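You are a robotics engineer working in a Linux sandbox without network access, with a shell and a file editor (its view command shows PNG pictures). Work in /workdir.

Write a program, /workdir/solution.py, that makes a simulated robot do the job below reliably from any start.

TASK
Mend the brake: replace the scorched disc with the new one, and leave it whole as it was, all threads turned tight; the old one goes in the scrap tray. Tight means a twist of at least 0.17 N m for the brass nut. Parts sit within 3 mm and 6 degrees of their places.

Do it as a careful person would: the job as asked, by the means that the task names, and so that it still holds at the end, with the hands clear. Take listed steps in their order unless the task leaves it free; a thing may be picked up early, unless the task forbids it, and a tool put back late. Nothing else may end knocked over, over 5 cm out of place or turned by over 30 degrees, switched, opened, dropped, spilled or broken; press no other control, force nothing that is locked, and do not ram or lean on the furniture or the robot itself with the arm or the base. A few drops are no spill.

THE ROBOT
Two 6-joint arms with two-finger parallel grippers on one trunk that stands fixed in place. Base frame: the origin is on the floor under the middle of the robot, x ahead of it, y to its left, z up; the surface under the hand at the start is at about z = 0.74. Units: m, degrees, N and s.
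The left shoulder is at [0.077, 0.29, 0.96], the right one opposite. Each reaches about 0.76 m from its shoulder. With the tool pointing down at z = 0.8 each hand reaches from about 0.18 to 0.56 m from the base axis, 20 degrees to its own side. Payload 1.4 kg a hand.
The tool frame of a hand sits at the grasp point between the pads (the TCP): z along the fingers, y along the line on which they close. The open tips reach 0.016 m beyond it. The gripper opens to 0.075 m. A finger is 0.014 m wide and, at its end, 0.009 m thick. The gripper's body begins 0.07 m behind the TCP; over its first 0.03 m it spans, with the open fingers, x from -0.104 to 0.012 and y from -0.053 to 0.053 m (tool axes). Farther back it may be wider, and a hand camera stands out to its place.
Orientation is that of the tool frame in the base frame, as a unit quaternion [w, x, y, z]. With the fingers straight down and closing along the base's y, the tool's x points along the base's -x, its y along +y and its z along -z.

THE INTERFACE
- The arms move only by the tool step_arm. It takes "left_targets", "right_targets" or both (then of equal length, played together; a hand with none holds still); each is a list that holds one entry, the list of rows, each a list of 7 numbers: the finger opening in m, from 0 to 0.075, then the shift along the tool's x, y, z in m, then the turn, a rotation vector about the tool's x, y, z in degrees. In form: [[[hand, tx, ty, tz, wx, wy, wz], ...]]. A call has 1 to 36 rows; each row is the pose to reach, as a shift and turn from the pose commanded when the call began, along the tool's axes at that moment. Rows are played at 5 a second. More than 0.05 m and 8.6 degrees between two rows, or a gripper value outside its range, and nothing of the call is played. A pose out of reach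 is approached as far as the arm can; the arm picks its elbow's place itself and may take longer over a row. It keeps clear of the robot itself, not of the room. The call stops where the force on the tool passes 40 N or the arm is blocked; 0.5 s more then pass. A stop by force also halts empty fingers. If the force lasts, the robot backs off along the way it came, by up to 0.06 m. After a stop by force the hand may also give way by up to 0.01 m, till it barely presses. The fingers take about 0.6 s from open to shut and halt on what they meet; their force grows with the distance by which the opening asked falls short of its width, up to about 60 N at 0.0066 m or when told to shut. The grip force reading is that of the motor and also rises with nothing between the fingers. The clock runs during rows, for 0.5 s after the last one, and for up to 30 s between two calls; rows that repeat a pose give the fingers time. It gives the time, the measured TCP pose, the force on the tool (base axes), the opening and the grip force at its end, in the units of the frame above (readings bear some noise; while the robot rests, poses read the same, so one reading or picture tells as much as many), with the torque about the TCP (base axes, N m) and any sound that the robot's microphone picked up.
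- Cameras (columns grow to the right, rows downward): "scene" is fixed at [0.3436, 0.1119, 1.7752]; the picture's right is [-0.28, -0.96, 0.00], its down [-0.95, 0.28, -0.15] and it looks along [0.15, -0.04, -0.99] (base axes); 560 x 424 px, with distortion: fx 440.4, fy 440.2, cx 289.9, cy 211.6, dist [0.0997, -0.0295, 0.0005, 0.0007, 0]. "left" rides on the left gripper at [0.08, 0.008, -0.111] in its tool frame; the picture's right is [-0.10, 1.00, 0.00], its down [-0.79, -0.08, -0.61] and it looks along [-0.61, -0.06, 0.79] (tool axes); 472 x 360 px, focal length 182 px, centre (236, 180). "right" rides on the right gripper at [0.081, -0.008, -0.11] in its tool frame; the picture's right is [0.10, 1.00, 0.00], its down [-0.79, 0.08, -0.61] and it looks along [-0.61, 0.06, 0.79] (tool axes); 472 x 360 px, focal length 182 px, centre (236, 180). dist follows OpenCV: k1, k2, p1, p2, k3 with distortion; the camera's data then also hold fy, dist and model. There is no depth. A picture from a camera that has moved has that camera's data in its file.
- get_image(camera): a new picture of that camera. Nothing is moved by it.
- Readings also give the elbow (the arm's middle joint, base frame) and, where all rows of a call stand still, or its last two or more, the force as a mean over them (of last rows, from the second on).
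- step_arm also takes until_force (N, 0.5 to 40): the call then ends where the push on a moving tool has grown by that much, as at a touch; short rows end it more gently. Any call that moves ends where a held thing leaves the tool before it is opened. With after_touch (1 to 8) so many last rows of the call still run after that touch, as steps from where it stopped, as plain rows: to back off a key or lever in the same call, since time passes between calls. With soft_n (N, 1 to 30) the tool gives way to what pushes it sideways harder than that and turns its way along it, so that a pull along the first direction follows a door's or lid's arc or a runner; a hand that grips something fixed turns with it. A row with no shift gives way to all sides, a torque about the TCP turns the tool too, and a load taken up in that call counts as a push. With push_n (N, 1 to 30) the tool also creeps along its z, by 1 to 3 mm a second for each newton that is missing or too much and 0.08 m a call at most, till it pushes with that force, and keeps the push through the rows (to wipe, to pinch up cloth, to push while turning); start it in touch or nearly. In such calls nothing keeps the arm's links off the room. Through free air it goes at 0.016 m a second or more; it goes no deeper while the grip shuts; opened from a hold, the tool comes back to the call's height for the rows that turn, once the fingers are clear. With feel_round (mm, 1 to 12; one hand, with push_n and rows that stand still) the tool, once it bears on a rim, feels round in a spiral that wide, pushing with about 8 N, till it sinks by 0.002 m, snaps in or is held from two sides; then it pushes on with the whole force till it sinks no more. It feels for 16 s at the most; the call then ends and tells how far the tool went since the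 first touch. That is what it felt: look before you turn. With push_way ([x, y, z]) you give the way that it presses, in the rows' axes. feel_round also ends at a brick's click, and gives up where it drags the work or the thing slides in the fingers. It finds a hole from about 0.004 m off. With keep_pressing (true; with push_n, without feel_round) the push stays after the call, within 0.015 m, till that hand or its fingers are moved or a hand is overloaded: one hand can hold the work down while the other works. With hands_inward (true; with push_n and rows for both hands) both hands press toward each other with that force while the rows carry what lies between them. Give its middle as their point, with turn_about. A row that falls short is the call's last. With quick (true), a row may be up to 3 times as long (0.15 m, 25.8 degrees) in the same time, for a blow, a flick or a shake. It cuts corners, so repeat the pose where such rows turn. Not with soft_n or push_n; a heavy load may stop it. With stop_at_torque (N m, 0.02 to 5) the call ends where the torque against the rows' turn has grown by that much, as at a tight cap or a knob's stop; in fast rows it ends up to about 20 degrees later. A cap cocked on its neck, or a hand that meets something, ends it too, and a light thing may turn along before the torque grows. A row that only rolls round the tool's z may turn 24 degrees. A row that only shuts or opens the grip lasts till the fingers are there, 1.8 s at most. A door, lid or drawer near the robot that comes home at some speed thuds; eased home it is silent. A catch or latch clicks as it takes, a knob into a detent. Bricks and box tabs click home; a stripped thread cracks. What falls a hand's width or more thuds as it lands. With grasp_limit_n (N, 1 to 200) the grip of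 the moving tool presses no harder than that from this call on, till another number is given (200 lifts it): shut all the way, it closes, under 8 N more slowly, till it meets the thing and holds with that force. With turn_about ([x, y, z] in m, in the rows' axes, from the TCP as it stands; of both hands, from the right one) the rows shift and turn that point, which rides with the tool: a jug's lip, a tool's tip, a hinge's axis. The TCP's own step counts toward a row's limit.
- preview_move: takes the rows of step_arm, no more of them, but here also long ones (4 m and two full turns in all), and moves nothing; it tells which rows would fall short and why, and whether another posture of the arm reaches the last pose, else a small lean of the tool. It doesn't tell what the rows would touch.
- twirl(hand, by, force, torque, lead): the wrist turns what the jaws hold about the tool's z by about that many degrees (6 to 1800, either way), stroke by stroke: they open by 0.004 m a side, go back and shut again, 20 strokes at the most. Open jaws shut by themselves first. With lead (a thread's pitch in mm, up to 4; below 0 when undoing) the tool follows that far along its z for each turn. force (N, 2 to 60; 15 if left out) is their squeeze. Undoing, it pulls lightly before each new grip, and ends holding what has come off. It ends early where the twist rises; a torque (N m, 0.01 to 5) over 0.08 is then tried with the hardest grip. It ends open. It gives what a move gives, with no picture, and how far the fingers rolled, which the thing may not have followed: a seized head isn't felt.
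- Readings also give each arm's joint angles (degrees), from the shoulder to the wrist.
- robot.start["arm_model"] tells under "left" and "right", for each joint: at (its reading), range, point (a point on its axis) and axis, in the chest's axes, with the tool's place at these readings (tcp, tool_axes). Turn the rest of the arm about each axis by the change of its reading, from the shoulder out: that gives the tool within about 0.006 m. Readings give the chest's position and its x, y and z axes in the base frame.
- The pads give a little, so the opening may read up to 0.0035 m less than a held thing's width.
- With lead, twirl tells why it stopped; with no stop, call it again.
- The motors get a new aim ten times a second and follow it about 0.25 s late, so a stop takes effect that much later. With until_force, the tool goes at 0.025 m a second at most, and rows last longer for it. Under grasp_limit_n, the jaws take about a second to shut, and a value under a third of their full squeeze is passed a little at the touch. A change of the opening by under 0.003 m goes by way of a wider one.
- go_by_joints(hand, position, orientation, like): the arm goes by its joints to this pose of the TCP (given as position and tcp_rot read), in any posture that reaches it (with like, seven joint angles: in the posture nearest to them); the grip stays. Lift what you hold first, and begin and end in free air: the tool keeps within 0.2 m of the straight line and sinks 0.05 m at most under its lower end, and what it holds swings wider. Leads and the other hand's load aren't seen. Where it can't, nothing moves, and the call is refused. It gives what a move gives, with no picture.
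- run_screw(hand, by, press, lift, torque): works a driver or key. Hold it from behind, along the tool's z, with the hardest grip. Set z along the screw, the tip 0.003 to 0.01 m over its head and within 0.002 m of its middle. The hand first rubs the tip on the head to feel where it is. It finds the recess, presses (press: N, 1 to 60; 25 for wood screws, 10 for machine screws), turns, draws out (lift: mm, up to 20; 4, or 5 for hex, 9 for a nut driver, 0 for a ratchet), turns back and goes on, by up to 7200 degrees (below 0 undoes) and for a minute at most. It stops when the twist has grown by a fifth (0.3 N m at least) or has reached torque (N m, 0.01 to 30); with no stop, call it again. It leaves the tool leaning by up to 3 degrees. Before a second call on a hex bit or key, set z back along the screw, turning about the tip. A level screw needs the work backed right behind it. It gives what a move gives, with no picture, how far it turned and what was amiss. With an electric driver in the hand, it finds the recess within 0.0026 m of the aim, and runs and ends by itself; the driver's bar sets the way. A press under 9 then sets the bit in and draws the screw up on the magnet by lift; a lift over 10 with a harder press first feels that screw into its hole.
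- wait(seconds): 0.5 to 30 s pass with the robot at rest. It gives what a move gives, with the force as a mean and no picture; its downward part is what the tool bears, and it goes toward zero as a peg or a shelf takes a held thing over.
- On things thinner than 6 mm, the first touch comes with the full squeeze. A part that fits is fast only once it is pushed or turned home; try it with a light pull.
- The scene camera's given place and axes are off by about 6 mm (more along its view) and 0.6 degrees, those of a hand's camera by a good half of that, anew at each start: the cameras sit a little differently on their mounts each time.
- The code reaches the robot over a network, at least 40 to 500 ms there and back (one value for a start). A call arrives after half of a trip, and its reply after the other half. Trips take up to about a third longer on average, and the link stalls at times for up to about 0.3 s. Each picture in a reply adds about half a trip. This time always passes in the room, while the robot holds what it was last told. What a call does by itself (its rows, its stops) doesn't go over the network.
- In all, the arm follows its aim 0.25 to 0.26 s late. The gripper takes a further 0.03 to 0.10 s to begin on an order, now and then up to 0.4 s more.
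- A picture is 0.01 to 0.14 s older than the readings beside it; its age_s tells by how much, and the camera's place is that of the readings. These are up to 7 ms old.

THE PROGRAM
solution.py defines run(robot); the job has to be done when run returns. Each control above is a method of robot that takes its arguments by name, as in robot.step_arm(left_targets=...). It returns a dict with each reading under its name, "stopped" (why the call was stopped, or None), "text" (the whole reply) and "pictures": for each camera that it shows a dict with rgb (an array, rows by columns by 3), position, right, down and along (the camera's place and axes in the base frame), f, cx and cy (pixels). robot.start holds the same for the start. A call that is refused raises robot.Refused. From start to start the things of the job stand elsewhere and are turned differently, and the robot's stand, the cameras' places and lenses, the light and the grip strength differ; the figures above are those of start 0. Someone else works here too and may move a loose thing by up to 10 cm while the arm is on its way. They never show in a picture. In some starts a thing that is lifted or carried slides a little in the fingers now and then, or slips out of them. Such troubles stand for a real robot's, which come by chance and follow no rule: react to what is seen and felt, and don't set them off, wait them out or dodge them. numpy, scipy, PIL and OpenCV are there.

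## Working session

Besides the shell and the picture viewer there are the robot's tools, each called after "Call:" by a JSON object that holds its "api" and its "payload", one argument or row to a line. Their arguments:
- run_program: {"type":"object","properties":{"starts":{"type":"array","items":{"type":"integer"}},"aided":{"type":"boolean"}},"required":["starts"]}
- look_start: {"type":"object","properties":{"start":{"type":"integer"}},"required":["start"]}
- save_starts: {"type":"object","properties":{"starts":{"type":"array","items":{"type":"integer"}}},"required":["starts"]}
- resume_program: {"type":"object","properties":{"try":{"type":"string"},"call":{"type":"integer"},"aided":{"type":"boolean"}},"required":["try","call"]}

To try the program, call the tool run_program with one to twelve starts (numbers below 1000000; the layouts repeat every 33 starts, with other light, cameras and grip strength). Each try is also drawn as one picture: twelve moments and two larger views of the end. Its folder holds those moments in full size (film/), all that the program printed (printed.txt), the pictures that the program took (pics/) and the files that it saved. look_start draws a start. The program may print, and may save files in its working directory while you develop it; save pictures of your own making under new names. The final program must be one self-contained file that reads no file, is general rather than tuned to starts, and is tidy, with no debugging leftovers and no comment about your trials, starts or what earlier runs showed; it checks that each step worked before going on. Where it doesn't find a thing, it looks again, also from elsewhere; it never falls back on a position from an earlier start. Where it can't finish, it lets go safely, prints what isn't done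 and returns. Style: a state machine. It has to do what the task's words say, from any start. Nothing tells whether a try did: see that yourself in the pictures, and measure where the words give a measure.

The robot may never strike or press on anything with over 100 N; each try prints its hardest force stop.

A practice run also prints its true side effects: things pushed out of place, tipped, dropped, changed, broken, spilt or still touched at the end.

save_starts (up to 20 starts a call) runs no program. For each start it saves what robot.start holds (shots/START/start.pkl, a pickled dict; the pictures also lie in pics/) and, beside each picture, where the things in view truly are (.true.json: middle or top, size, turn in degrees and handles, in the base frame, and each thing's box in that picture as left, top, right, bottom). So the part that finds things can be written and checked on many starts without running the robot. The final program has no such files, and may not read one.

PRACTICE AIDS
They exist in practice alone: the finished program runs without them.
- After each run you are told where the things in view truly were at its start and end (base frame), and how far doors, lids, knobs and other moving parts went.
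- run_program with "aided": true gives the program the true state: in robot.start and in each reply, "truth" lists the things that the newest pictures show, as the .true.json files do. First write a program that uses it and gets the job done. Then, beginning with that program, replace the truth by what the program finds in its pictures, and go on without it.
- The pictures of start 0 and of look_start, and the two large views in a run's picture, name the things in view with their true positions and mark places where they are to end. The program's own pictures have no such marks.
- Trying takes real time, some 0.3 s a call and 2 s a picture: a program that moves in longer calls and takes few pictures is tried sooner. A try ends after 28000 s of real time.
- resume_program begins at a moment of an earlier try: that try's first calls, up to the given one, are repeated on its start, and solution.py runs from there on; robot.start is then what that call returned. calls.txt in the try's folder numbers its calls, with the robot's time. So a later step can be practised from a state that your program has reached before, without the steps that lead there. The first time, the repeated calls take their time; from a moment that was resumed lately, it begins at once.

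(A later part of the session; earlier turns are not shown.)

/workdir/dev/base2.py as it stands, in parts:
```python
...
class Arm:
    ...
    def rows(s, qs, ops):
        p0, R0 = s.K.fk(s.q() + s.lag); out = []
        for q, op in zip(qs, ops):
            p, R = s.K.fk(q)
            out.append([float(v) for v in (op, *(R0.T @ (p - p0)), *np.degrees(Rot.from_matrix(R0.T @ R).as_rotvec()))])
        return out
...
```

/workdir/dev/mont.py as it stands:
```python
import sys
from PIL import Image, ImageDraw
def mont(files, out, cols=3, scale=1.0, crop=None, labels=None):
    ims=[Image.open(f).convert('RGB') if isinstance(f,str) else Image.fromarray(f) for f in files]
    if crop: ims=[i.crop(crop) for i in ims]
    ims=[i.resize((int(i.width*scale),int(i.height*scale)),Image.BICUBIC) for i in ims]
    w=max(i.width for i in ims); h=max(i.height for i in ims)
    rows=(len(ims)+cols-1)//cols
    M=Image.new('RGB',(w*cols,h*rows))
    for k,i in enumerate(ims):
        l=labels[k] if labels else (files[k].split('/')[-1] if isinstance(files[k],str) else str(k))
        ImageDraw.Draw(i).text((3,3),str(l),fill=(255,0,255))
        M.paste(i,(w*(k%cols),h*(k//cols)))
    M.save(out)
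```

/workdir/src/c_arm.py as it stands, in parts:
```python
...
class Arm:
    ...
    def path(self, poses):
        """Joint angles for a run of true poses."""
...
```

```bash
cd /workdir; cut -c1-250 runs/009_start14/dev.txt; echo; cut -c1-250 runs/009_start7/dev.txt | grep -v creep
```

```text
1 go t 2.8 p [0.4481 0.3024 0.8769] [-1.9  2.4 -3.1 -0.1  0.3  0.4] F [-4.6, -1.0, -1.0] M [0.05, 0.06, 0.08] op 0.0 37.2 lag [ 0.1  1.1 -1.5 -0.4 -0.5 -0.5]
2 plain err [-0.21 -0.79 -0.72 -0.92 -0.59 -0.6 ] mm [ 9.7 -0.4  7. ] lag [0.21 0.79 0.72 0.92 0.59 0.6 ] F [0.3 1.2 0.9] M [-0.03 -0.06 -0.07]
3 plain err [0.22 1.28 1.06 0.47 0.69 0.7 ] mm [ -9.7  -0.1 -13.2] lag [-0.22 -1.28 -1.06 -0.47 -0.69 -0.7 ] F [-0.4 -1.3 -0.9] M [0.07 0.05 0.08]
4 plain err [-0.29 -1.15 -0.14 -0.57 -0.5  -0.5 ] mm [5.6 0.5 7. ] lag [0.29 1.15 0.14 0.57 0.5  0.5 ] F [-1.5  1.6  0.8] M [-0.07 -0.08 -0.05]
5 plain err [0.11 1.36 0.58 0.91 0.5  0.5 ] mm [ -9.1   0.2 -11.5] lag [-0.11 -1.36 -0.58 -0.91 -0.5  -0.5 ] F [ 1.2 -1.1 -2.2] M [0.   0.06 0.04]
6 creep err [0.19 1.31 0.6  0.9  0.5  0.5 ] mm [ -9.2  -0.3 -11.3] lag [ 0.06 -1.06 -0.35 -0.65 -0.25 -0.25] F [ 1.9  0.1 -0.8] M [0.04 0.01 0.01]
7 creep err [0.29 1.32 0.62 0.9  0.51 0.5 ] mm [ -9.3  -1.  -11.4] lag [ 0.21 -0.82 -0.12 -0.4  -0.01  0.  ] F [ 2.8 -0.3  0.4] M [-0.02  0.06  0.01]
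8 creep err [0.41 1.39 0.59 0.9  0.6  0.6 ] mm [ -9.2  -1.6 -11.8] lag [ 0.34 -0.64  0.16 -0.15  0.15  0.15] F [2.6 0.4 0.3] M [-0.03  0.01 -0.02]
9 creep err [0.72 1.39 0.6  0.91 0.69 0.6 ] mm [ -9.3  -3.4 -11.8] lag [ 0.28 -0.39  0.4   0.09  0.31  0.4 ] F [ 4.1 -0.5 -0.2] M [-0.03  0.02  0.  ]
10 creep err [0.77 1.38 0.65 0.96 0.61 0.7 ] mm [ -9.8  -4.  -11.9] lag [ 0.48 -0.13  0.6   0.29  0.64  0.55] F [0.8 1.1 0.4] M [ 0.01 -0.02 -0.04]
11 creep err [0.93 1.37 0.87 0.99 0.69 0.9 ] mm [-11.1  -5.  -12.8] lag [0.57 0.13 0.63 0.51 0.81 0.6 ] F [1.1 0.5 1.4] M [-0.05 -0.06 -0.1 ]
12 creep err [1.25 1.38 1.46 0.97 0.82 1.19] mm [-14.5  -7.  -15.4] lag [0.5  0.37 0.29 0.78 0.93 0.56] F [1.8 1.  0.1] M [-0.03 -0.06 -0.05]
13 creep err [1.69 1.38 1.76 0.97 1.41 1.5 ] mm [-16.2  -8.3 -16.6] lag [0.31 0.62 0.24 1.03 0.59 0.5 ] F [1.1 0.5 1.3] M [-0.05 -0.05 -0.01]
14 creep err [1.82 1.41 1.77 1.37 1.59 1.8 ] mm [-18.1  -8.8 -16.9] lag [0.43 0.84 0.48 0.88 0.66 0.45] F [-0.5  0.6  1.1] M [-0.01 -0.05 -0.05]
15 creep err [2.16 1.48 1.86 1.78 1.92 1.8 ] mm [-20.5 -10.1 -17.7] lag [0.34 1.02 0.64 0.72 0.58 0.7 ] F [0.  0.8 1.3] M [-0.02 -0.06 -0.03]
16 creep err [2.36 1.49 2.19 2.   2.22 2.  ] mm [-23.4 -10.6 -19.1] lag [0.39 1.26 0.56 0.75 0.53 0.75] F [0.6 0.5 1.7] M [ 0.   -0.03 -0.06]
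17 creep err [2.48 1.8  2.47 2.08 2.21 2.2 ] mm [-25.9 -11.5 -22.1] lag [0.52 1.2  0.53 0.92 0.79 0.8 ] F [-0.1 -0.2  1.8] M [-0.04 -0.02 -0.04]
18 creep err [2.45 1.97 2.47 2.29 2.22 2.19] mm [-27.  -11.2 -23. ] lag [0.3  0.78 0.28 0.46 0.53 0.56] F [-0.8  0.9  0.3] M [-0.01 -0.02 -0.02]
19 creep err [2.38 2.   2.41 2.31 2.21 2.2 ] mm [-26.8 -10.8 -23. ] lag [0.12 0.5  0.09 0.19 0.29 0.3 ] F [-1.7  0.   1.5] M [ 0.02 -0.04 -0.05]
20 creep err [2.28 1.91 2.4  2.29 2.11 2.2 ] mm [-26.6 -10.5 -22.5] lag [-0.03  0.34 -0.15 -0.04  0.14  0.05] F [-0.4  0.1 -0.1] M [ 0.02  0.   -0.01]
21 creep err [2.17 1.92 2.4  2.29 2.11 2.1 ] mm [-26.5  -9.6 -22.5] lag [-0.17  0.08 -0.4  -0.29 -0.11 -0.1 ] F [-1.5 -0.1 -0.3] M [ 0.01 -0.05  0.01]
22 creep err [1.92 1.9  2.39 2.29 2.09 2.1 ] mm [-26.4  -8.1 -22.3] lag [-0.17 -0.15 -0.64 -0.54 -0.34 -0.35] F [-1.   0.2 -0.1] M [0.04 0.02 0.04]
23 creep err [1.6  1.9  2.19 2.3  2.   2.1 ] mm [-25.3  -6.4 -21.5] lag [-0.1  -0.4  -0.69 -0.8  -0.5  -0.6 ] F [-3.1 -1.6 -1.2] M [0.02 0.07 0.03]
24 creep err [1.59 1.87 2.11 2.12 2.   2.  ] mm [-24.   -6.2 -21.1] lag [-0.34 -0.62 -0.86 -0.87 -0.75 -0.75] F [-2.4  0.  -2.2] M [0.04 0.05 0.05]
25 creep err [1.38 1.89 1.58 1.89 1.71 1.8 ] mm [-19.9  -5.6 -19. ] lag [-0.38 -0.89 -0.58 -0.89 -0.71 -0.8 ] F [-1.2 -0.4 -1.9] M [0.03 0.04 0.05]
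26 creep err [1.25 1.82 1.61 1.49 1.62 1.59] mm [-18.3  -4.9 -18.7] lag [-0.5  -1.07 -0.86 -0.74 -0.87 -0.84] F [-0.3 -0.2 -2.4] M [0.01 0.05 0.05]
27 creep err [0.9  1.81 1.49 1.18 1.4  1.3 ] mm [-16.3  -3.  -18.2] lag [-0.4  -1.31 -0.99 -0.68 -0.9  -0.8 ] F [ 0.  -0.6 -1.5] M [0.03 0.06 0.04]
28 creep err [0.71 1.8  1.02 1.12 1.19 1.1 ] mm [-13.3  -2.3 -16.2] lag [-0.46 -1.55 -0.77 -0.87 -0.94 -0.85] F [-0.4 -1.4 -2.2] M [0.05 0.05 0.05]
29 creep err [0.4 1.4 1.  0.7 0.8 0.8] mm [-10.7  -1.1 -13.5] lag [-0.4 -1.4 -1.  -0.7 -0.8 -0.8] F [-0.2 -0.7 -1.8] M [0.02 0.04 0.05]
30 dither72 err [ 0.04  0.14  0.25 -0.07  0.16  0.12] mm [-1.3  0.1 -2. ] lag [-0.04 -0.14 -0.25  0.07 -0.16 -0.12] F [-0.2  0.5 -0.6] M [ 0.03 -0.01  0.03]
31 dither72 err [-0.01  0.1   0.14  0.1   0.15  0.05] mm [-1.4  0.4 -1.3] lag [ 0.01 -0.1  -0.14 -0.1  -0.15 -0.05] F [ 1.1 -0.5  0. ] M [0.01 0.03 0.  ]
32 dither72 err [-0.02  0.01  0.01  0.09 -0.06 -0.05] mm [-0.4  0.  -0.1] lag [ 0.02 -0.01 -0.01 -0.09  0.06  0.05] F [-0.7 -0.3  0.2] M [-0.01 -0.05 -0.03]
33 dither72 err [ 0.06  0.37  0.15  0.14  0.08 -0.  ] mm [-1.9 -0.2 -3. ] lag [-0.06 -0.37 -0.15 -0.14 -0.08  0.  ] F [ 0.4 -0.2  0.1] M [0.02 0.03 0.02]
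34 dither72 err [ 0.05 -0.11  0.82 -0.25  0.09  0.04] mm [-3.4 -0.1 -2.9] lag [-0.05  0.11 -0.82  0.25 -0.09 -0.04] F [-0.8  1.  -0.3] M [0.02 0.   0.02]
35 dither72 err [ 0.03  0.23 -0.08  0.04  0.1   0.1 ] mm [-0.1  0.  -1.2] lag [-0.03 -0.23  0.08 -0.04 -0.1  -0.1 ] F [-1.2  0.1 -0.4] M [ 0.   -0.01 -0.01]
36 dither81 err [-0.09  0.33  0.35 -0.1   0.09 -0.09] mm [-2.   0.9 -3.7] lag [ 0.09 -0.33 -0.35  0.1  -0.09  0.09] F [-0.4 -0.4 -0.7] M [-0.05 -0.01  0.01]
37 dither81 err [-0.    0.16  0.14 -0.13  0.08  0.05] mm [-0.5  0.2 -1.7] lag [ 0.   -0.16 -0.14  0.13 -0.08 -0.05] F [ 0.1  0.5 -0.1] M [0.02 0.02 0.  ]
38 dither81 err [ 0.01  0.23 -0.07  0.23 -0.02 -0.16] mm [-0.9  0.  -1.2] lag [-0.01 -0.23  0.07 -0.23  0.02  0.16] F [ 2.  -0.9  0.9] M [ 0.02  0.04 -0.04]
39 dither81 err [ 0.06  0.03  0.12 -0.08  0.12 -0.06] mm [-0.4 -0.  -0.7] lag [-0.06 -0.03 -0.12  0.08 -0.12  0.06] F [-2.3  0.6  0. ] M [ 0.01  0.01 -0.03]
40 dither81 err [-0.04 -0.02 -0.06 -0.03  0.03 -0.13] mm [0.5 0.4 0.4] lag [ 0.04  0.02  0.06  0.03 -0.03  0.13] F [-1.4 -0.2 -0.6] M [ 0.01 -0.01  0.  ]
41 dither81 err [-0.1   0.37 -0.12  0.15  0.04  0.07] mm [-0.5  0.8 -1.9] lag [ 0.1  -0.37  0.12 -0.15 -0.04 -0.07] F [ 1.   0.4 -0.6] M [0.03 0.02 0.02]
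42 dither42 err [-0.09 -0.1  -0.1   0.58 -0.01 -0.18] mm [-1.8  0.7  1. ] lag [ 0.09  0.1   0.1  -0.58  0.01  0.18] F [ 0.1 -0.1  0.2] M [-0.01  0.02  0.02]
43 dither42 err [-0.06  0.06  0.2   0.01  0.01 -0.06] mm [-1.2  0.5 -1.3] lag [ 0.06 -0.06 -0.2  -0.01 -0.01  0.06] F [ 0.  -0.1  0.5] M [0.01 0.02 0.03]
44 dither42 err [ 0.13  0.22  0.26 -0.1   0.03  0.02] mm [-1.3 -0.8 -2.6] lag [-0.13 -0.22 -0.26  0.1  -0.03 -0.02] F [ 1.3 -0.5 -0.6] M [ 0.    0.   -0.03]
45 dither42 err [ 0.22  0.13  0.06 -0.07  0.1   0.3 ] mm [-0.2 -1.5 -1.1] lag [-0.22 -0.13 -0.06  0.07 -0.1  -0.3 ] F [-1.9 -0.1 -1. ] M [ 0.01 -0.04 -0.02]
46 dither42 err [-0.02  0.23  0.14 -0.08  0.15  0.14] mm [-0.8  0.5 -2.1] lag [ 0.02 -0.23 -0.14  0.08 -0.15 -0.14] F [ 1.8 -0.6 -0.1] M [ 0.03  0.04 -0.02]
47 dither42 err [-0.06  0.29  0.16  0.1   0.04  0.1 ] mm [-1.7  0.5 -2.6] lag [ 0.06 -0.29 -0.16 -0.1  -0.04 -0.1 ] F [-2.3 -0.4 -0.5] M [-0.01  0.   -0.02]
48 iter0 err [-0.11  0.43 -0.48  0.19  0.03 -0.32] mm [ 1.2  1.1 -0.7] lag [ 0.39  0.77 -0.47  0.51  0.52  0.82] F [-4.2  1.9  0.1] M [-0.04 -0.05 -0.07]
49 iter1 err [-0.02  0.28 -0.13  0.1   0.03 -0.12] mm [-0.1  0.3 -1.3] lag [ 0.3  -1.48  1.08 -0.81  0.52  0.62] F [4.7 0.2 1.2] M [-0.01  0.04 -0.03]
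50 iter2 err [-0.01  0.28 -0.04  0.1   0.02 -0.12] mm [-0.6  0.2 -1.7] lag [ 0.27 -1.48  0.99 -0.8   0.53  0.62] F [4.9 1.  0.7] M [-0.04  0.07 -0.09]
51 iter0 err [-0.08  0.43 -0.15  0.17  0.02 -0.17] mm [-0.5  0.7 -2.2] lag [ 0.36 -1.63  1.1  -0.87  0.52  0.67] F [5.  0.4 0.3] M [ 0.01  0.05 -0.07]
52 iter1 err [-0.07  0.4  -0.09  0.15  0.01 -0.17] mm [-0.7  0.6 -2.2] lag [ 0.35 -1.6   1.04 -0.84  0.52  0.67] F [ 4.3  0.8 -0.6] M [-0.01  0.05 -0.04]
53 iter2 err [-0.06  0.4  -0.09  0.15  0.01 -0.17] mm [-0.7  0.6 -2.2] lag [ 0.34 -1.6   1.04 -0.84  0.53  0.67] F [5.2 1.1 0.8] M [ 0.02  0.04 -0.08]
54 iter0 err [ 0.08  0.25  0.17 -0.06  0.02  0.16] mm [-1.  -0.6 -2.3] lag [-0.36 -1.45  0.78 -0.64 -0.57 -0.66] F [5.  0.2 0.2] M [0.03 0.07 0.04]
55 iter1 err [0.08 0.18 0.08 0.03 0.01 0.06] mm [-0.8 -0.6 -1.5] lag [-0.37 -1.37 -1.03  0.67 -0.55 -0.56] F [-0.3 -0.6 -1.8] M [ 0.06 -0.03  0.09]
56 iter2 err [0.08 0.11 0.09 0.02 0.02 0.06] mm [-0.8 -0.5 -1.1] lag [-0.36 -1.31 -1.04  0.68 -0.55 -0.56] F [ 0.9 -0.4 -2.2] M [ 0.05 -0.03  0.05]
57 iter0 err [-0.02  0.26  0.44  0.05 -0.09 -0.06] mm [-3.  -0.1 -3.6] lag [-0.26 -1.46  0.51  0.66 -0.44 -0.44] F [ 5.6  0.  -0.7] M [ 0.   -0.01  0.02]
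58 iter1 err [ 0.04  0.24 -0.16 -0.03  0.12  0.04] mm [ 0.7  0.1 -0.8] lag [-0.32 -1.43 -0.8  -0.67  0.43  0.46] F [-0.6 -0.3 -2.7] M [-0.01  0.   -0.03]
59 iter2 err [ 0.    0.22 -0.08 -0.15 -0.01  0.05] mm [ 0.8 -0.1 -1. ] lag [-0.25 -1.42  1.03 -0.55 -0.54  0.45] F [ 3.4 -0.7  0.6] M [ 0.03 -0.03  0.03]
60 iter0 err [ 0.04  0.43  0.04 -0.11  0.05  0.  ] mm [-0.4 -0.1 -2.9] lag [-0.32  0.77 -0.99 -0.59 -0.56 -0.5 ] F [-4.7  0.1 -0.2] M [0.06 0.05 0.07]
61 iter1 err [-0.    0.29 -0.51  0.27 -0.03 -0.  ] mm [ 1.3 -0.1  0.3] lag [-0.24 -1.49 -0.41  0.43 -0.51 -0.5 ] F [-0.5  0.5 -1.6] M [ 0.06 -0.08  0.08]
62 iter2 err [0.03 0.22 0.31 0.07 0.05 0.  ] mm [-2.4 -0.1 -2.8] lag [-0.27 -1.42  0.64 -0.77 -0.6  -0.5 ] F [ 4.5 -0.7  0.6] M [0.04 0.1  0.05]
63 iter0 err [ 0.11  0.1   0.21 -0.1   0.06  0.04] mm [-0.9 -0.6 -1.5] lag [-0.39 -1.3  -1.16  0.8  -0.61 -0.54] F [-0.2 -0.7 -2.9] M [ 0.04 -0.04  0.05]
64 iter1 err [ 0.1   0.08  0.21 -0.09  0.07  0.04] mm [-0.9 -0.5 -1.4] lag [-0.38 -1.28 -1.16  0.79 -0.62 -0.5 ] F [-0.3  0.4 -2.2] M [ 0.03 -0.04  0.04]
65 iter2 err [ 0.1   0.07  0.19 -0.1   0.07  0.04] mm [-0.7 -0.5 -1.3] lag [-0.38 -1.27 -1.14  0.8  -0.62 -0.5 ] F [-1.5  0.2 -2.4] M [ 0.05 -0.07  0.06]
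66 iter0 err [ 0.02  0.09  0.19  0.09  0.06 -0.  ] mm [-1.6  0.  -1.5] lag [-0.33 -1.29  0.76  0.61 -0.57  0.5 ] F [4.2 0.4 0.1] M [ 0.01 -0.02 -0.03]
67 iter1 err [ 0.02  0.09 -0.29  0.01  0.05 -0.  ] mm [1.4 0.  0.7] lag [-0.28 -1.29 -0.67 -0.7  -0.6   0.5 ] F [-0.8 -0.3 -1.9] M [ 0.06  0.04 -0.04]
68 iter2 err [-0.07  0.09  0.   -0.1  -0.05  0.  ] mm [ 0.3  0.3 -0.6] lag [-0.2  -1.29  0.94 -0.59 -0.5   0.5 ] F [ 4.4 -0.7  1.1] M [ 0.02  0.03 -0.01]
69 iter0 err [-0.07 -0.14  0.48 -0.22  0.07  0.09] mm [-1.5  0.6 -1.2] lag [ 0.35  1.34 -1.43 -0.48  0.48  0.41] F [-5.   1.1 -0.1] M [-0.02  0.06 -0.05]
70 iter1 err [ 0.08  0.06  0.27 -0.13 -0.11 -0.01] mm [-1.1 -0.8 -1.6] lag [ 0.2   1.14 -1.22  0.83 -0.44 -0.48] F [-4.2  1.1 -0.2] M [ 0.01 -0.04  0.04]
71 iter2 err [-0.2  -0.05 -0.23  0.38  0.07 -0.11] mm [-0.3  1.6  1.3] lag [-0.08 -1.15 -0.72  0.32  0.48 -0.39] F [-1.3  0.9 -2.3] M [-0.03 -0.03  0.02]
72 gbj err [ 0.17  0.24  0.54 -0.58  0.08  0.36] mm [-0.9 -1.2 -3.8] lag [-0.17 -0.24 -0.54  0.58 -0.08 -0.36] F [-1.5 -0.5 -1.2] M [0.   0.   0.01]
72 t t 120.5 p [0.4511 0.3008 0.8782]  F [-1.5, -0.5, -1.2] M [0.0, 0.0, 0.01] op 0.0 37.0 lag [-0.2 -0.2 -0.5  0.6 -0.1 -0.4]
73 probe err [-0.39  1.43 -0.75 -0.67 -0.84 -0.63] mm [ 5.1  0.3 -5.6] lag [ 0.39 -1.43  0.75  0.67  0.84  0.63] F [ 4.3  0.4 -1. ] M [-0.02 -0.04 -0.06]
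74 probe err [ 0.28 -0.88  0.73  0.62  0.48  0.47] mm [-5.5 -0.9  2.3] lag [-0.28  0.88 -0.73 -0.62 -0.48 -0.47] F [-3.  -0.9 -0.3] M [0.   0.07 0.05]
75 low t 127.1 p [0.4462 0.3007 0.7725] [-3.8  0.7 -2.5  0.2  0.7  0.1] F [0.7, -0.2, 1.2] M [0.03, 0.04, 0.05] op 0.0 37.3 lag [-0.3  1.   0.6 -0.9 -0.8 -0.5]
76    >> step_arm stopped in row 9 (left hand): the force on the tool changed by as much as was asked; the commanded pose now lies on the row's line, as far along as the tool got
76 touch t 129.5 p [0.4467 0.3007 0.7561] [ -3.3   0.7 -18.9   0.2   0.5   0.1] F [-0.7, 0.1, 2.1] M [-0.01, -0.04, 0.02] op 0.0 36.9 lag [0. 0. 0. 0. 0. 0.]
76 stopped in row 9 (left hand): the force on the tool changed by as much as was asked; the commanded pose now lies on the row's line, as far along as the tool got
77 up t 131.4 p [0.4509 0.2995 0.8158] [ 0.9 -0.5  0.8  0.1 -0.1  0. ] F [-0.7, 0.6, -1.3] M [0.05, -0.03, 0.05] op 0.0 37.2 lag [-0.1 -1.2 -0.7  0.6 -0.7 -0.6]
78 probe err [-0.24  1.21 -0.42 -0.9  -0.67 -0.44] mm [ 3.7 -0.2 -5.7] lag [ 0.24 -1.21  0.42  0.9   0.67  0.44] F [ 4.9  0.9 -1.1] M [-0.01 -0.04 -0.04]
79 probe err [ 0.24 -0.95  0.93  0.81  0.64  0.46] mm [-7.1 -0.2  2. ] lag [-0.24  0.95 -0.93 -0.81 -0.64 -0.46] F [-4.3 -0.2 -0.2] M [0.04 0.07 0.1 ]
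81 pushed t 140.2 p [0.4446 0.3013 0.7552] [ -5.4   1.3 -19.8   0.    1.5  -0. ] F [-6.7, -0.7, 9.6] M [0.02, 0.06, -0.02] op 0.0 36.4 lag [-0.1 -1.7  0.5  1.1 -0.5 -0.3]
82 up t 142.0 p [0.4526 0.3006 0.8012] [  2.6   0.6 -13.8  -0.1  -0.3  -0. ] F [-1.5, 0.5, -2.0] M [0.04, -0.08, 0.05] op 0.0 36.9 lag [ 0.4 -3.  -1.6  3.5  0.1  0.6]
83 probe err [-0.54  3.43  0.4  -4.   -1.31 -1.01] mm [  6.1   0.2 -22.3] lag [ 0.54 -3.43 -0.4   4.    1.31  1.01] F [ 4.3 -0.1 -0.8] M [-0.05 -0.03 -0.06]
84 probe err [ 0.1   1.3   1.57 -2.41  0.02  0.28] mm [ -3.   -0.9 -14.2] lag [-0.1  -1.3  -1.57  2.41 -0.02 -0.28] F [-3.3 -0.5  2.2] M [0.07 0.06 0.08]

1 go t 2.7 p [0.4486 0.3004 0.8779] [-1.4  0.4 -2.1  0.2  0.4  0. ] F [-5.7, 0.0, -0.5] M [0.05, 0.0, 0.05] op 0.0 41.1 lag [-0.3  1.  -1.1 -0.7 -0.7 -0.5]
2 plain err [-0.52 -0.9  -1.19 -0.39 -0.59 -0.6 ] mm [10.4  1.5  9.6] lag [0.52 0.9  1.19 0.39 0.59 0.6 ] F [0.8 0.  1.9] M [-0.04 -0.04 -0.05]
3 plain err [0.23 1.41 0.5  1.09 0.69 0.5 ] mm [ -9.3  -0.  -11.8] lag [-0.23 -1.41 -0.5  -1.09 -0.69 -0.5 ] F [-1.1  0.  -1.9] M [0.03 0.05 0.07]
4 plain err [-0.44 -0.9  -0.76 -0.65 -0.58 -0.6 ] mm [9.  1.1 7.8] lag [0.44 0.9  0.76 0.65 0.58 0.6 ] F [-0.9  0.4  0.5] M [-0.04 -0.05 -0.05]
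5 plain err [0.4  1.27 0.91 0.73 0.5  0.5 ] mm [ -9.9  -1.8 -12.5] lag [-0.4  -1.27 -0.91 -0.73 -0.5  -0.5 ] F [ 0.2 -1.3 -2.7] M [0.03 0.06 0.05]
30 dither72 err [0.12 0.23 0.19 0.31 0.17 0.14] mm [-2.7 -0.4 -2.4] lag [-0.12 -0.23 -0.19 -0.31 -0.17 -0.14] F [-2.5  0.2 -1.3] M [ 0.   -0.03  0.01]
31 dither72 err [ 0.17  0.19 -0.32  0.28  0.17  0.07] mm [ 0.3 -0.7  0.1] lag [-0.17 -0.19  0.32 -0.28 -0.17 -0.07] F [-0.7  0.3 -0.9] M [-0.01  0.01  0.02]
32 dither72 err [ 0.19 -0.3   0.54  0.25  0.04 -0.02] mm [-3.6 -1.1 -0.5] lag [-0.19  0.3  -0.54 -0.25 -0.04  0.02] F [-2.8 -0.1 -0.3] M [0.01 0.01 0.  ]
33 dither72 err [0.13 0.04 0.22 0.06 0.1  0.02] mm [-1.5 -0.6 -1.2] lag [-0.13 -0.04 -0.22 -0.06 -0.1  -0.02] F [-3.  -0.4 -1.4] M [-0.02 -0.05 -0.01]
34 dither72 err [ 0.07  0.47 -0.12  0.36  0.19 -0.03] mm [-1.5  0.1 -2.6] lag [-0.07 -0.47  0.12 -0.36 -0.19  0.03] F [ 2.   0.5 -0.3] M [0.01 0.02 0.01]
35 dither72 err [0.24 0.05 0.27 0.11 0.1  0.12] mm [-2.  -1.4 -1.5] lag [-0.24 -0.05 -0.27 -0.11 -0.1  -0.12] F [-0.3  0.3 -0.7] M [-0.02  0.01 -0.03]
36 dither81 err [ 0.1   0.03  0.09  0.17 -0.   -0.07] mm [-1.3 -0.6 -0.7] lag [-0.1  -0.03 -0.09 -0.17  0.    0.07] F [ 1.   0.  -0.4] M [0.03 0.03 0.  ]
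37 dither81 err [ 0.24  0.22 -0.01 -0.03  0.11  0.17] mm [-0.1 -1.5 -1.4] lag [-0.24 -0.22  0.01  0.03 -0.11 -0.17] F [ 0.1 -0.4 -0.1] M [ 0.02 -0.02  0.  ]
38 dither81 err [-0.18  0.2   0.17  0.22  0.08 -0.14] mm [-2.1  1.6 -2. ] lag [ 0.18 -0.2  -0.17 -0.22 -0.08  0.14] F [-1.2 -0.1 -1.6] M [-0.03  0.03  0.02]
39 dither81 err [ 0.18  0.1  -0.13  0.12  0.11 -0.03] mm [ 0.1 -0.9 -0.1] lag [-0.18 -0.1   0.13 -0.12 -0.11  0.03] F [ 1.6 -1.   0.3] M [ 0.   -0.02 -0.04]
40 dither81 err [ 0.09  0.06  0.1  -0.03  0.13  0.1 ] mm [-0.5 -0.3 -0.8] lag [-0.09 -0.06 -0.1   0.03 -0.13 -0.1 ] F [-1.  -0.4  0.7] M [-0.02  0.04 -0.03]
41 dither81 err [ 0.27  0.13 -0.07  0.03  0.16  0.19] mm [ 0.1 -1.5 -0.5] lag [-0.27 -0.13  0.07 -0.03 -0.16 -0.19] F [ 2.4 -0.3  1.1] M [ 0.04  0.02 -0.01]
42 dither42 err [-0.18 -0.03  0.41 -0.17  0.09 -0.26] mm [-1.5  1.7 -1.6] lag [ 0.18  0.03 -0.41  0.17 -0.09  0.26] F [-2.5  0.4 -0.5] M [-0.02  0.   -0.03]
43 dither42 err [ 0.06  0.09  0.05  0.07  0.11 -0.14] mm [-0.7  0.1 -0.9] lag [-0.06 -0.09 -0.05 -0.07 -0.11  0.14] F [ 0.2  0.1 -0.7] M [ 0.03 -0.02 -0.02]
44 dither42 err [ 0.01 -0.01  0.56 -0.04  0.05  0.04] mm [-2.9  0.1 -2.4] lag [-0.01  0.01 -0.56  0.04 -0.05 -0.04] F [ 0.2 -0.3 -0.1] M [0.   0.02 0.04]
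45 dither42 err [ 0.18 -0.01  0.37  0.    0.12  0.12] mm [-2.1 -0.9 -1.6] lag [-0.18  0.01 -0.37 -0.   -0.12 -0.12] F [ 0.3 -0.7 -0.5] M [0.02 0.   0.03]
46 dither42 err [ 0.38 -0.18  0.24  0.26  0.16  0.26] mm [-2.2 -2.3  0. ] lag [-0.38  0.18 -0.24 -0.26 -0.16 -0.26] F [ 0.3 -0.6  1. ] M [0.01 0.03 0.  ]
47 dither42 err [0.05 0.04 0.51 0.11 0.14 0.12] mm [-3.4 -0.1 -2.6] lag [-0.05 -0.04 -0.51 -0.11 -0.14 -0.12] F [-1.6  0.3 -0.8] M [0.01 0.04 0.02]
48 iter0 err [-0.02  0.42 -0.13  0.07  0.03 -0.09] mm [-0.2  0.3 -2.2] lag [ 0.3   0.78 -0.82  0.63 -0.16  0.59] F [-5.8  0.1 -1.2] M [ 0.01 -0.07 -0.03]
49 iter1 err [ 0.01  0.23  0.15 -0.15  0.02 -0.19] mm [-0.5  0.2 -2.1] lag [ 0.26 -1.43  0.8  -0.55 -0.15  0.69] F [3.9 0.7 0.6] M [ 0.05  0.01 -0.01]
50 iter2 err [ 0.09  0.05 -0.12  0.27  0.03 -0.19] mm [-0.6 -0.4  0.1] lag [ 0.17 -1.25 -0.83  0.43 -0.16  0.69] F [ 0.4 -0.1 -1.9] M [ 0.   -0.03 -0.03]
51 iter0 err [ 0.03 -0.25  0.74 -0.26  0.02 -0.05] mm [-2.6 -0.1 -1.6] lag [ 0.18 -0.95  0.21 -0.44 -0.16  0.55] F [ 5.4 -0.4  0.1] M [ 0.02  0.08 -0.04]
52 iter1 err [ 0.04 -0.12  0.47 -0.05  0.02 -0.04] mm [-2.3 -0.1 -1.4] lag [ 0.17  1.31 -1.42  0.75 -0.16  0.54] F [-4.5  0.4 -1.4] M [ 0.03 -0.01  0.01]
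53 iter2 err [ 0.04 -0.12  0.47 -0.06  0.02 -0.04] mm [-2.2 -0.1 -1.3] lag [ 0.17  1.32 -1.41  0.76 -0.16  0.54] F [-4.7  0.2 -0.6] M [0.05 0.   0.01]
54 iter0 err [ 0.19  0.18  0.12  0.2   0.12 -0.11] mm [-1.8 -0.9 -1.8] lag [-0.47  1.02 -1.07 -0.9  -0.67 -0.39] F [-4.7  0.2 -0.7] M [0.04 0.07 0.02]
55 iter1 err [-0.04 -0.25  0.22 -0.09 -0.07 -0.02] mm [-0.5  0.1  0.6] lag [-0.25 -0.96 -1.17 -0.61 -0.48  0.51] F [-2.2 -0.5 -1.9] M [0.03 0.03 0.  ]
56 iter2 err [-0.09 -0.05  0.01  0.1   0.11 -0.01] mm [-0.4  0.9  0.2] lag [-0.19  1.25 -0.96  0.59  0.44  0.49] F [-3.2 -0.6 -0.5] M [ 0.    0.   -0.01]
57 iter0 err [ 0.16 -0.01  0.27 -0.14 -0.08 -0.03] mm [-0.9 -1.3 -1.1] lag [ 0.12 -1.19  0.68 -0.56 -0.47  0.5 ] F [ 5.  -0.1  0.5] M [0.   0.06 0.  ]
58 iter1 err [-0.07 -0.1   0.23  0.12  0.13 -0.04] mm [-1.6  0.9 -0.4] lag [-0.21 -1.1  -1.18  0.59  0.42  0.5 ] F [-0.6 -1.2 -2.9] M [-0.05 -0.06 -0.05]
59 iter2 err [ 0.16  0.01  0.07 -0.25  0.02 -0.03] mm [ 0.6 -1.  -0.3] lag [ 0.13  1.19 -1.03 -0.45 -0.57  0.5 ] F [-2.   0.6  0.9] M [ 0.03  0.08 -0.05]
60 iter0 err [ 0.01 -0.11  0.46  0.06 -0.03 -0.18] mm [-2.7 -0.  -1.4] lag [-0.29  1.31 -1.41 -0.54 -0.52 -0.32] F [-4.6 -0.4 -0.7] M [0.02 0.06 0.03]
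61 iter1 err [-0.04 -0.11  0.45  0.05 -0.06 -0.07] mm [-2.6  0.2 -1.3] lag [-0.23  1.31 -1.4  -0.75 -0.49  0.57] F [-4.2 -0.6 -0.2] M [ 0.    0.06 -0.02]
62 iter2 err [0.23 0.07 0.33 0.04 0.16 0.02] mm [-2.1 -1.1 -1.9] lag [ 0.05  1.13 -1.27 -0.74  0.39  0.48] F [-4.9  0.5  0.1] M [-0.06  0.03 -0.05]
63 iter0 err [-0.1   0.09 -0.06  0.07 -0.12 -0.14] mm [-0.1  0.5 -0.3] lag [-0.18 -1.29 -0.89  0.63 -0.43 -0.36] F [-0.4 -0.2 -1.7] M [ 0.05 -0.02  0.02]
64 iter1 err [ 0.13  0.07 -0.06  0.08  0.1  -0.15] mm [-0.1 -0.5 -0.2] lag [ 0.15 -1.27  1.01 -0.78  0.45  0.65] F [ 2.7 -0.2 -0.4] M [-0.03  0.02 -0.04]
65 iter2 err [-0.12  0.06  0.07  0.01 -0.12 -0.14] mm [-0.6  0.6 -0.7] lag [-0.16 -1.26  0.88 -0.71 -0.43  0.64] F [ 4.2 -0.2  0.9] M [0.02 0.04 0.  ]
66 iter0 err [ 0.   -0.03  0.22 -0.03 -0.03  0.02] mm [-1.1 -0.1 -0.8] lag [ 0.28 -1.17  0.73 -0.67  0.58  0.48] F [5.6 1.2 0.3] M [-0.03  0.02 -0.03]
67 iter1 err [ 0.04 -0.1   0.07 -0.01  0.06  0.03] mm [-0.2 -0.1  0.3] lag [ 0.24 -1.1  -1.02 -0.69  0.46  0.47] F [ 1.5  0.2 -2.3] M [ 0.    0.05 -0.03]
68 iter2 err [ 0.03  0.04 -0.09  0.07 -0.14  0.02] mm [ 0.1 -0.6  0.1] lag [ 0.25  1.16 -0.86 -0.77 -0.41  0.48] F [-4.5  0.1  0.6] M [0.06 0.07 0.02]
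69 iter0 err [-0.02  0.15  0.2   0.04  0.09  0.11] mm [-1.5  0.4 -1.9] lag [ 0.3   1.05 -1.15 -0.74  0.46  0.39] F [-4.5 -0.3  0.6] M [-0.06  0.04 -0.03]
70 iter1 err [-0.    0.06  0.27 -0.09 -0.02  0.01] mm [-1.2 -0.1 -1.5] lag [ 0.26 -1.26 -1.22 -0.58 -0.53 -0.51] F [-0.7  0.6 -2.7] M [-0.01  0.04  0.04]
71 iter2 err [ 0.1  -0.17  0.09  0.15 -0.02  0.01] mm [-0.9 -0.7  0.6] lag [ 0.15 -1.03 -1.04  0.55 -0.53 -0.5 ] F [-2.   0.5 -3.1] M [ 0.05 -0.06  0.02]
72 gbj err [ 0.2   0.12  0.79 -0.79  0.07  0.39] mm [-1.2 -1.4 -4.1] lag [-0.2  -0.12 -0.79  0.79 -0.07 -0.39] F [-2.6  0.1 -1.6] M [ 0.01 -0.04  0.03]
72 t t 142.9 p [0.4508 0.3006 0.8779]  F [-2.6, 0.1, -1.6] M [0.01, -0.04, 0.03] op 0.0 40.9 lag [-0.2 -0.1 -0.8  0.8 -0.1 -0.4]
73 probe err [-0.31  1.33 -0.71 -0.69 -0.62 -0.61] mm [ 5.1  0.5 -5.1] lag [ 0.31 -1.33  0.71  0.69  0.62  0.61] F [3.4 0.  0.7] M [-0.04 -0.06 -0.03]
74 probe err [ 0.33 -0.78  0.79  0.92  0.46  0.49] mm [-7.2 -1.3  1.3] lag [-0.33  0.78 -0.79 -0.92 -0.46 -0.49] F [-4.9 -1.1 -0.3] M [0.01 0.01 0.05]
75 low t 150.3 p [0.4446 0.3    0.7717] [-5.4 -0.  -3.3 -0.1  1.  -0.1] F [-0.5, -0.7, 1.2] M [0.04, 0.03, 0.06] op 0.0 41.0 lag [-0.2  1.   0.5 -1.1 -0.5 -0.4]
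76    >> step_arm stopped in row 10 (left hand): the force on the tool changed by as much as was asked; the commanded pose now lies on the row's line, as far along as the tool got
76 touch t 153.3 p [0.4441 0.3    0.7523] [ -5.9  -0.  -22.7   0.    1.1   0. ] F [-0.9, -0.3, 1.6] M [0.0, -0.04, 0.02] op 0.0 41.5 lag [0. 0. 0. 0. 0. 0.]
76 stopped in row 10 (left hand): the force on the tool changed by as much as was asked; the commanded pose now lies on the row's line, as far along as the tool got
77 up t 155.3 p [0.4515 0.3    0.815 ] [ 1.5  0.   0.   0.  -0.1  0. ] F [-0.8, -1.2, -2.0] M [0.01, -0.05, 0.01] op 0.0 40.4 lag [ 0.  -1.4 -0.6  0.7 -0.   0. ]
78 probe err [-0.33  1.4  -0.7  -1.04 -0.49 -0.4 ] mm [ 5.7  0.7 -5.6] lag [ 0.33 -1.4   0.7   1.04  0.49  0.4 ] F [ 4.6  0.1 -0.9] M [-0.03 -0.06 -0.05]
79 probe err [ 0.31 -0.98  1.15  0.6   0.7   0.7 ] mm [-7.5 -0.6  1.3] lag [-0.31  0.98 -1.15 -0.6  -0.7  -0.7 ] F [-4.7 -0.4  0. ] M [0.06 0.06 0.05]
81 pushed t 165.3 p [0.4464 0.3014 0.7523] [ -3.6   1.4 -22.7  -0.    1.5   0. ] F [-6.7, -0.4, 10.3] M [0.06, -0.07, 0.05] op 0.0 40.5 lag [-0.1 -2.4  0.9  1.4 -0.5 -0.3]
82 up t 167.5 p [0.4551 0.3007 0.8015] [  5.1   0.7 -13.5   0.   -0.6   0. ] F [-0.6, -0.4, -2.2] M [0.01, -0.04, -0.04] op 0.0 40.7 lag [ 0.4 -3.2 -1.2  3.6  0.5  0.6]
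83 probe err [-0.79  3.45  0.08 -3.89 -0.91 -1.09] mm [  7.8   3.  -21.2] lag [ 0.79 -3.45 -0.08  3.89  0.91  1.09] F [ 5.4 -0.4 -1. ] M [-0.03 -0.05 -0.05]
84 probe err [-0.    1.3   1.71 -2.13 -0.11 -0.09] mm [ -5.2  -0.2 -14.9] lag [ 0.   -1.3  -1.71  2.13  0.11  0.09] F [-4.3 -0.5  0.2] M [0.03 0.1  0.02]
```

```bash
cd /workdir && ls -l --time-style=full-iso runs/009_start*/{dev.txt,log.pkl,solution.py,film.png} runs/005_*/{log.pkl,solution.py} 2>/dev/null; python3 -c "
import pickle,numpy as np
for r in ('009_start14','009_start7','008_start14','007_start14'):
    L=pickle.load(open(f'runs/{r}/log.pkl','rb'))
    t=0;rows=[]
    for n,kw,o in L[1:]:
        c=o.get('clock',t); rows.append((n,round(c-t,1),round(o.get('real',0),1))); t=c
    print(r,sum(x[2] for x in rows),t); print(rows[-30:])
"
```

```text
-rw-r--r-- 1 agent agent 9156920 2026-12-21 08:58:23.772290360 +0000 runs/005_start14/log.pkl
-rw-r--r-- 1 agent agent    6926 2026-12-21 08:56:37.252080428 +0000 runs/005_start14/solution.py
-rw-r--r-- 1 agent agent 9144525 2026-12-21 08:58:47.720291594 +0000 runs/005_start23/log.pkl
-rw-r--r-- 1 agent agent    6926 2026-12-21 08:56:39.057737641 +0000 runs/005_start23/solution.py
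-rw-r--r-- 1 agent agent 9132202 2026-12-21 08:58:40.680291231 +0000 runs/005_start7/log.pkl
-rw-r--r-- 1 agent agent    6926 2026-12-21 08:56:36.460031316 +0000 runs/005_start7/solution.py
-rw-r--r-- 1 agent agent   13056 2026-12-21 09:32:14.072394934 +0000 runs/009_start14/dev.txt
-rw-r--r-- 1 agent agent 1229434 1970-01-01 00:00:00.000000000 +0000 runs/009_start14/film.png
-rw-r--r-- 1 agent agent 1934594 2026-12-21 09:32:14.077148384 +0000 runs/009_start14/log.pkl
-rw-r--r-- 1 agent agent   25551 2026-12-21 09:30:02.450467569 +0000 runs/009_start14/solution.py
-rw-r--r-- 1 agent agent   13080 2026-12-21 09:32:27.720395637 +0000 runs/009_start7/dev.txt
-rw-r--r-- 1 agent agent 1146130 1970-01-01 00:00:00.000000000 +0000 runs/009_start7/film.png
-rw-r--r-- 1 agent agent 1934582 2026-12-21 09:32:27.728395637 +0000 runs/009_start7/log.pkl
-rw-r--r-- 1 agent agent   25551 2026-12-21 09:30:02.554970153 +0000 runs/009_start7/solution.py
009_start14 128.9 146.5
[('step_arm', 1.2, 1.0), ('step_arm', 1.2, 0.9), ('step_arm', 1.2, 1.0), ('step_arm', 1.1, 1.0), ('step_arm', 1.2, 1.4), ('step_arm', 1.2, 0.9), ('step_arm', 1.2, 1.0), ('step_arm', 1.2, 1.0), ('step_arm', 1.2, 0.9), ('step_arm', 1.2, 1.6), ('step_arm', 1.2, 0.9), ('step_arm', 1.1, 0.9), ('step_arm', 1.2, 0.9), ('step_arm', 1.2, 0.9), ('step_arm', 1.2, 1.6), ('step_arm', 1.2, 0.9), ('step_arm', 1.2, 1.0), ('go_by_joints', 0.7, 0.6), ('step_arm', 2.2, 1.4), ('step_arm', 2.2, 2.0), ('step_arm', 2.2, 1.6), ('step_arm', 2.4, 1.4), ('step_arm', 1.9, 2.1), ('step_arm', 2.2, 1.7), ('step_arm', 2.2, 1.4), ('step_arm', 1.8, 1.4), ('step_arm', 2.6, 2.8), ('step_arm', 1.8, 1.4), ('step_arm', 2.3, 1.8), ('step_arm', 2.2, 1.9)]
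009_start7 142.4 172.4
[('step_arm', 1.5, 1.2), ('step_arm', 1.5, 1.1), ('step_arm', 1.5, 1.2), ('step_arm', 1.5, 1.1), ('step_arm', 1.6, 1.8), ('step_arm', 1.4, 1.2), ('step_arm', 1.5, 1.0), ('step_arm', 1.5, 1.0), ('step_arm', 1.5, 1.1), ('step_arm', 1.5, 1.5), ('step_arm', 1.6, 1.1), ('step_arm', 1.5, 1.1), ('step_arm', 1.5, 1.0), ('step_arm', 1.5, 0.9), ('step_arm', 1.4, 1.6), ('step_arm', 1.5, 1.1), ('step_arm', 1.5, 0.8), ('go_by_joints', 1.1, 0.8), ('step_arm', 2.5, 1.9), ('step_arm', 2.4, 2.2), ('step_arm', 2.5, 2.0), ('step_arm', 3.0, 2.2), ('step_arm', 2.0, 2.1), ('step_arm', 2.6, 1.8), ('step_arm', 2.5, 1.9), ('step_arm', 2.1, 1.7), ('step_arm', 2.8, 3.1), ('step_arm', 2.2, 1.5), ('step_arm', 2.5, 1.7), ('step_arm', 2.4, 1.9)]
008_start14 183.9 275.5
[('step_arm', 1.4, 3.3), ('step_arm', 1.1, 1.7), ('step_arm', 4.9, 4.0), ('step_arm', 3.1, 2.8), ('step_arm', 1.8, 3.4), ('step_arm', 4.8, 11.2), ('step_arm', 2.8, 6.4), ('get_image', 0.0, 1.2), ('step_arm', 1.5, 3.4), ('step_arm', 1.4, 3.2), ('step_arm', 1.2, 2.2), ('step_arm', 4.8, 4.3), ('step_arm', 3.2, 3.0), ('step_arm', 1.9, 3.4), ('step_arm', 4.9, 10.8), ('step_arm', 2.8, 7.1), ('get_image', 0.0, 1.1), ('step_arm', 1.4, 3.2), ('step_arm', 1.4, 3.0), ('step_arm', 1.2, 1.4), ('step_arm', 4.9, 3.9), ('step_arm', 3.1, 2.7), ('step_arm', 2.0, 3.9), ('step_arm', 4.9, 10.3), ('step_arm', 2.8, 5.9), ('get_image', 0.0, 1.2), ('step_arm', 1.4, 2.6), ('get_image', 0.0, 1.1), ('step_arm', 1.5, 2.0), ('get_image', 0.0, 1.1)]
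007_start14 301.6 173.8
[('step_arm', 4.8, 3.3), ('step_arm', 1.4, 3.2), ('step_arm', 4.6, 10.9), ('get_image', 0.0, 1.3), ('step_arm', 1.5, 2.8), ('step_arm', 1.4, 3.0), ('step_arm', 1.6, 2.4), ('step_arm', 4.8, 4.1), ('step_arm', 1.6, 2.9), ('step_arm', 4.6, 9.2), ('get_image', 0.0, 1.0), ('step_arm', 1.5, 1.9), ('step_arm', 1.4, 2.8), ('step_arm', 1.6, 2.0), ('step_arm', 4.8, 3.6), ('step_arm', 1.4, 2.6), ('step_arm', 4.6, 7.3), ('get_image', 0.0, 1.1), ('step_arm', 1.5, 2.7), ('step_arm', 1.3, 2.5), ('step_arm', 1.8, 2.3), ('step_arm', 4.8, 2.9), ('step_arm', 1.6, 2.0), ('step_arm', 4.6, 9.4), ('get_image', 0.0, 1.5), ('step_arm', 1.5, 3.0), ('step_arm', 1.4, 2.2), ('step_arm', 1.2, 1.4), ('step_arm', 4.8, 3.5), ('get_image', 0.0, 1.8)]
```

```bash
cd /workdir && python3 -c "
import sys; sys.path.insert(0,'dev')
from mont import mont
mont(['runs/008_start14/pics/154_left.png','runs/008_start14/pics/156_left.png','runs/008_start14/pics/158_left.png'],'pics/m.png',3,4,(180,70,320,230))"
```

```text
(no output)
```

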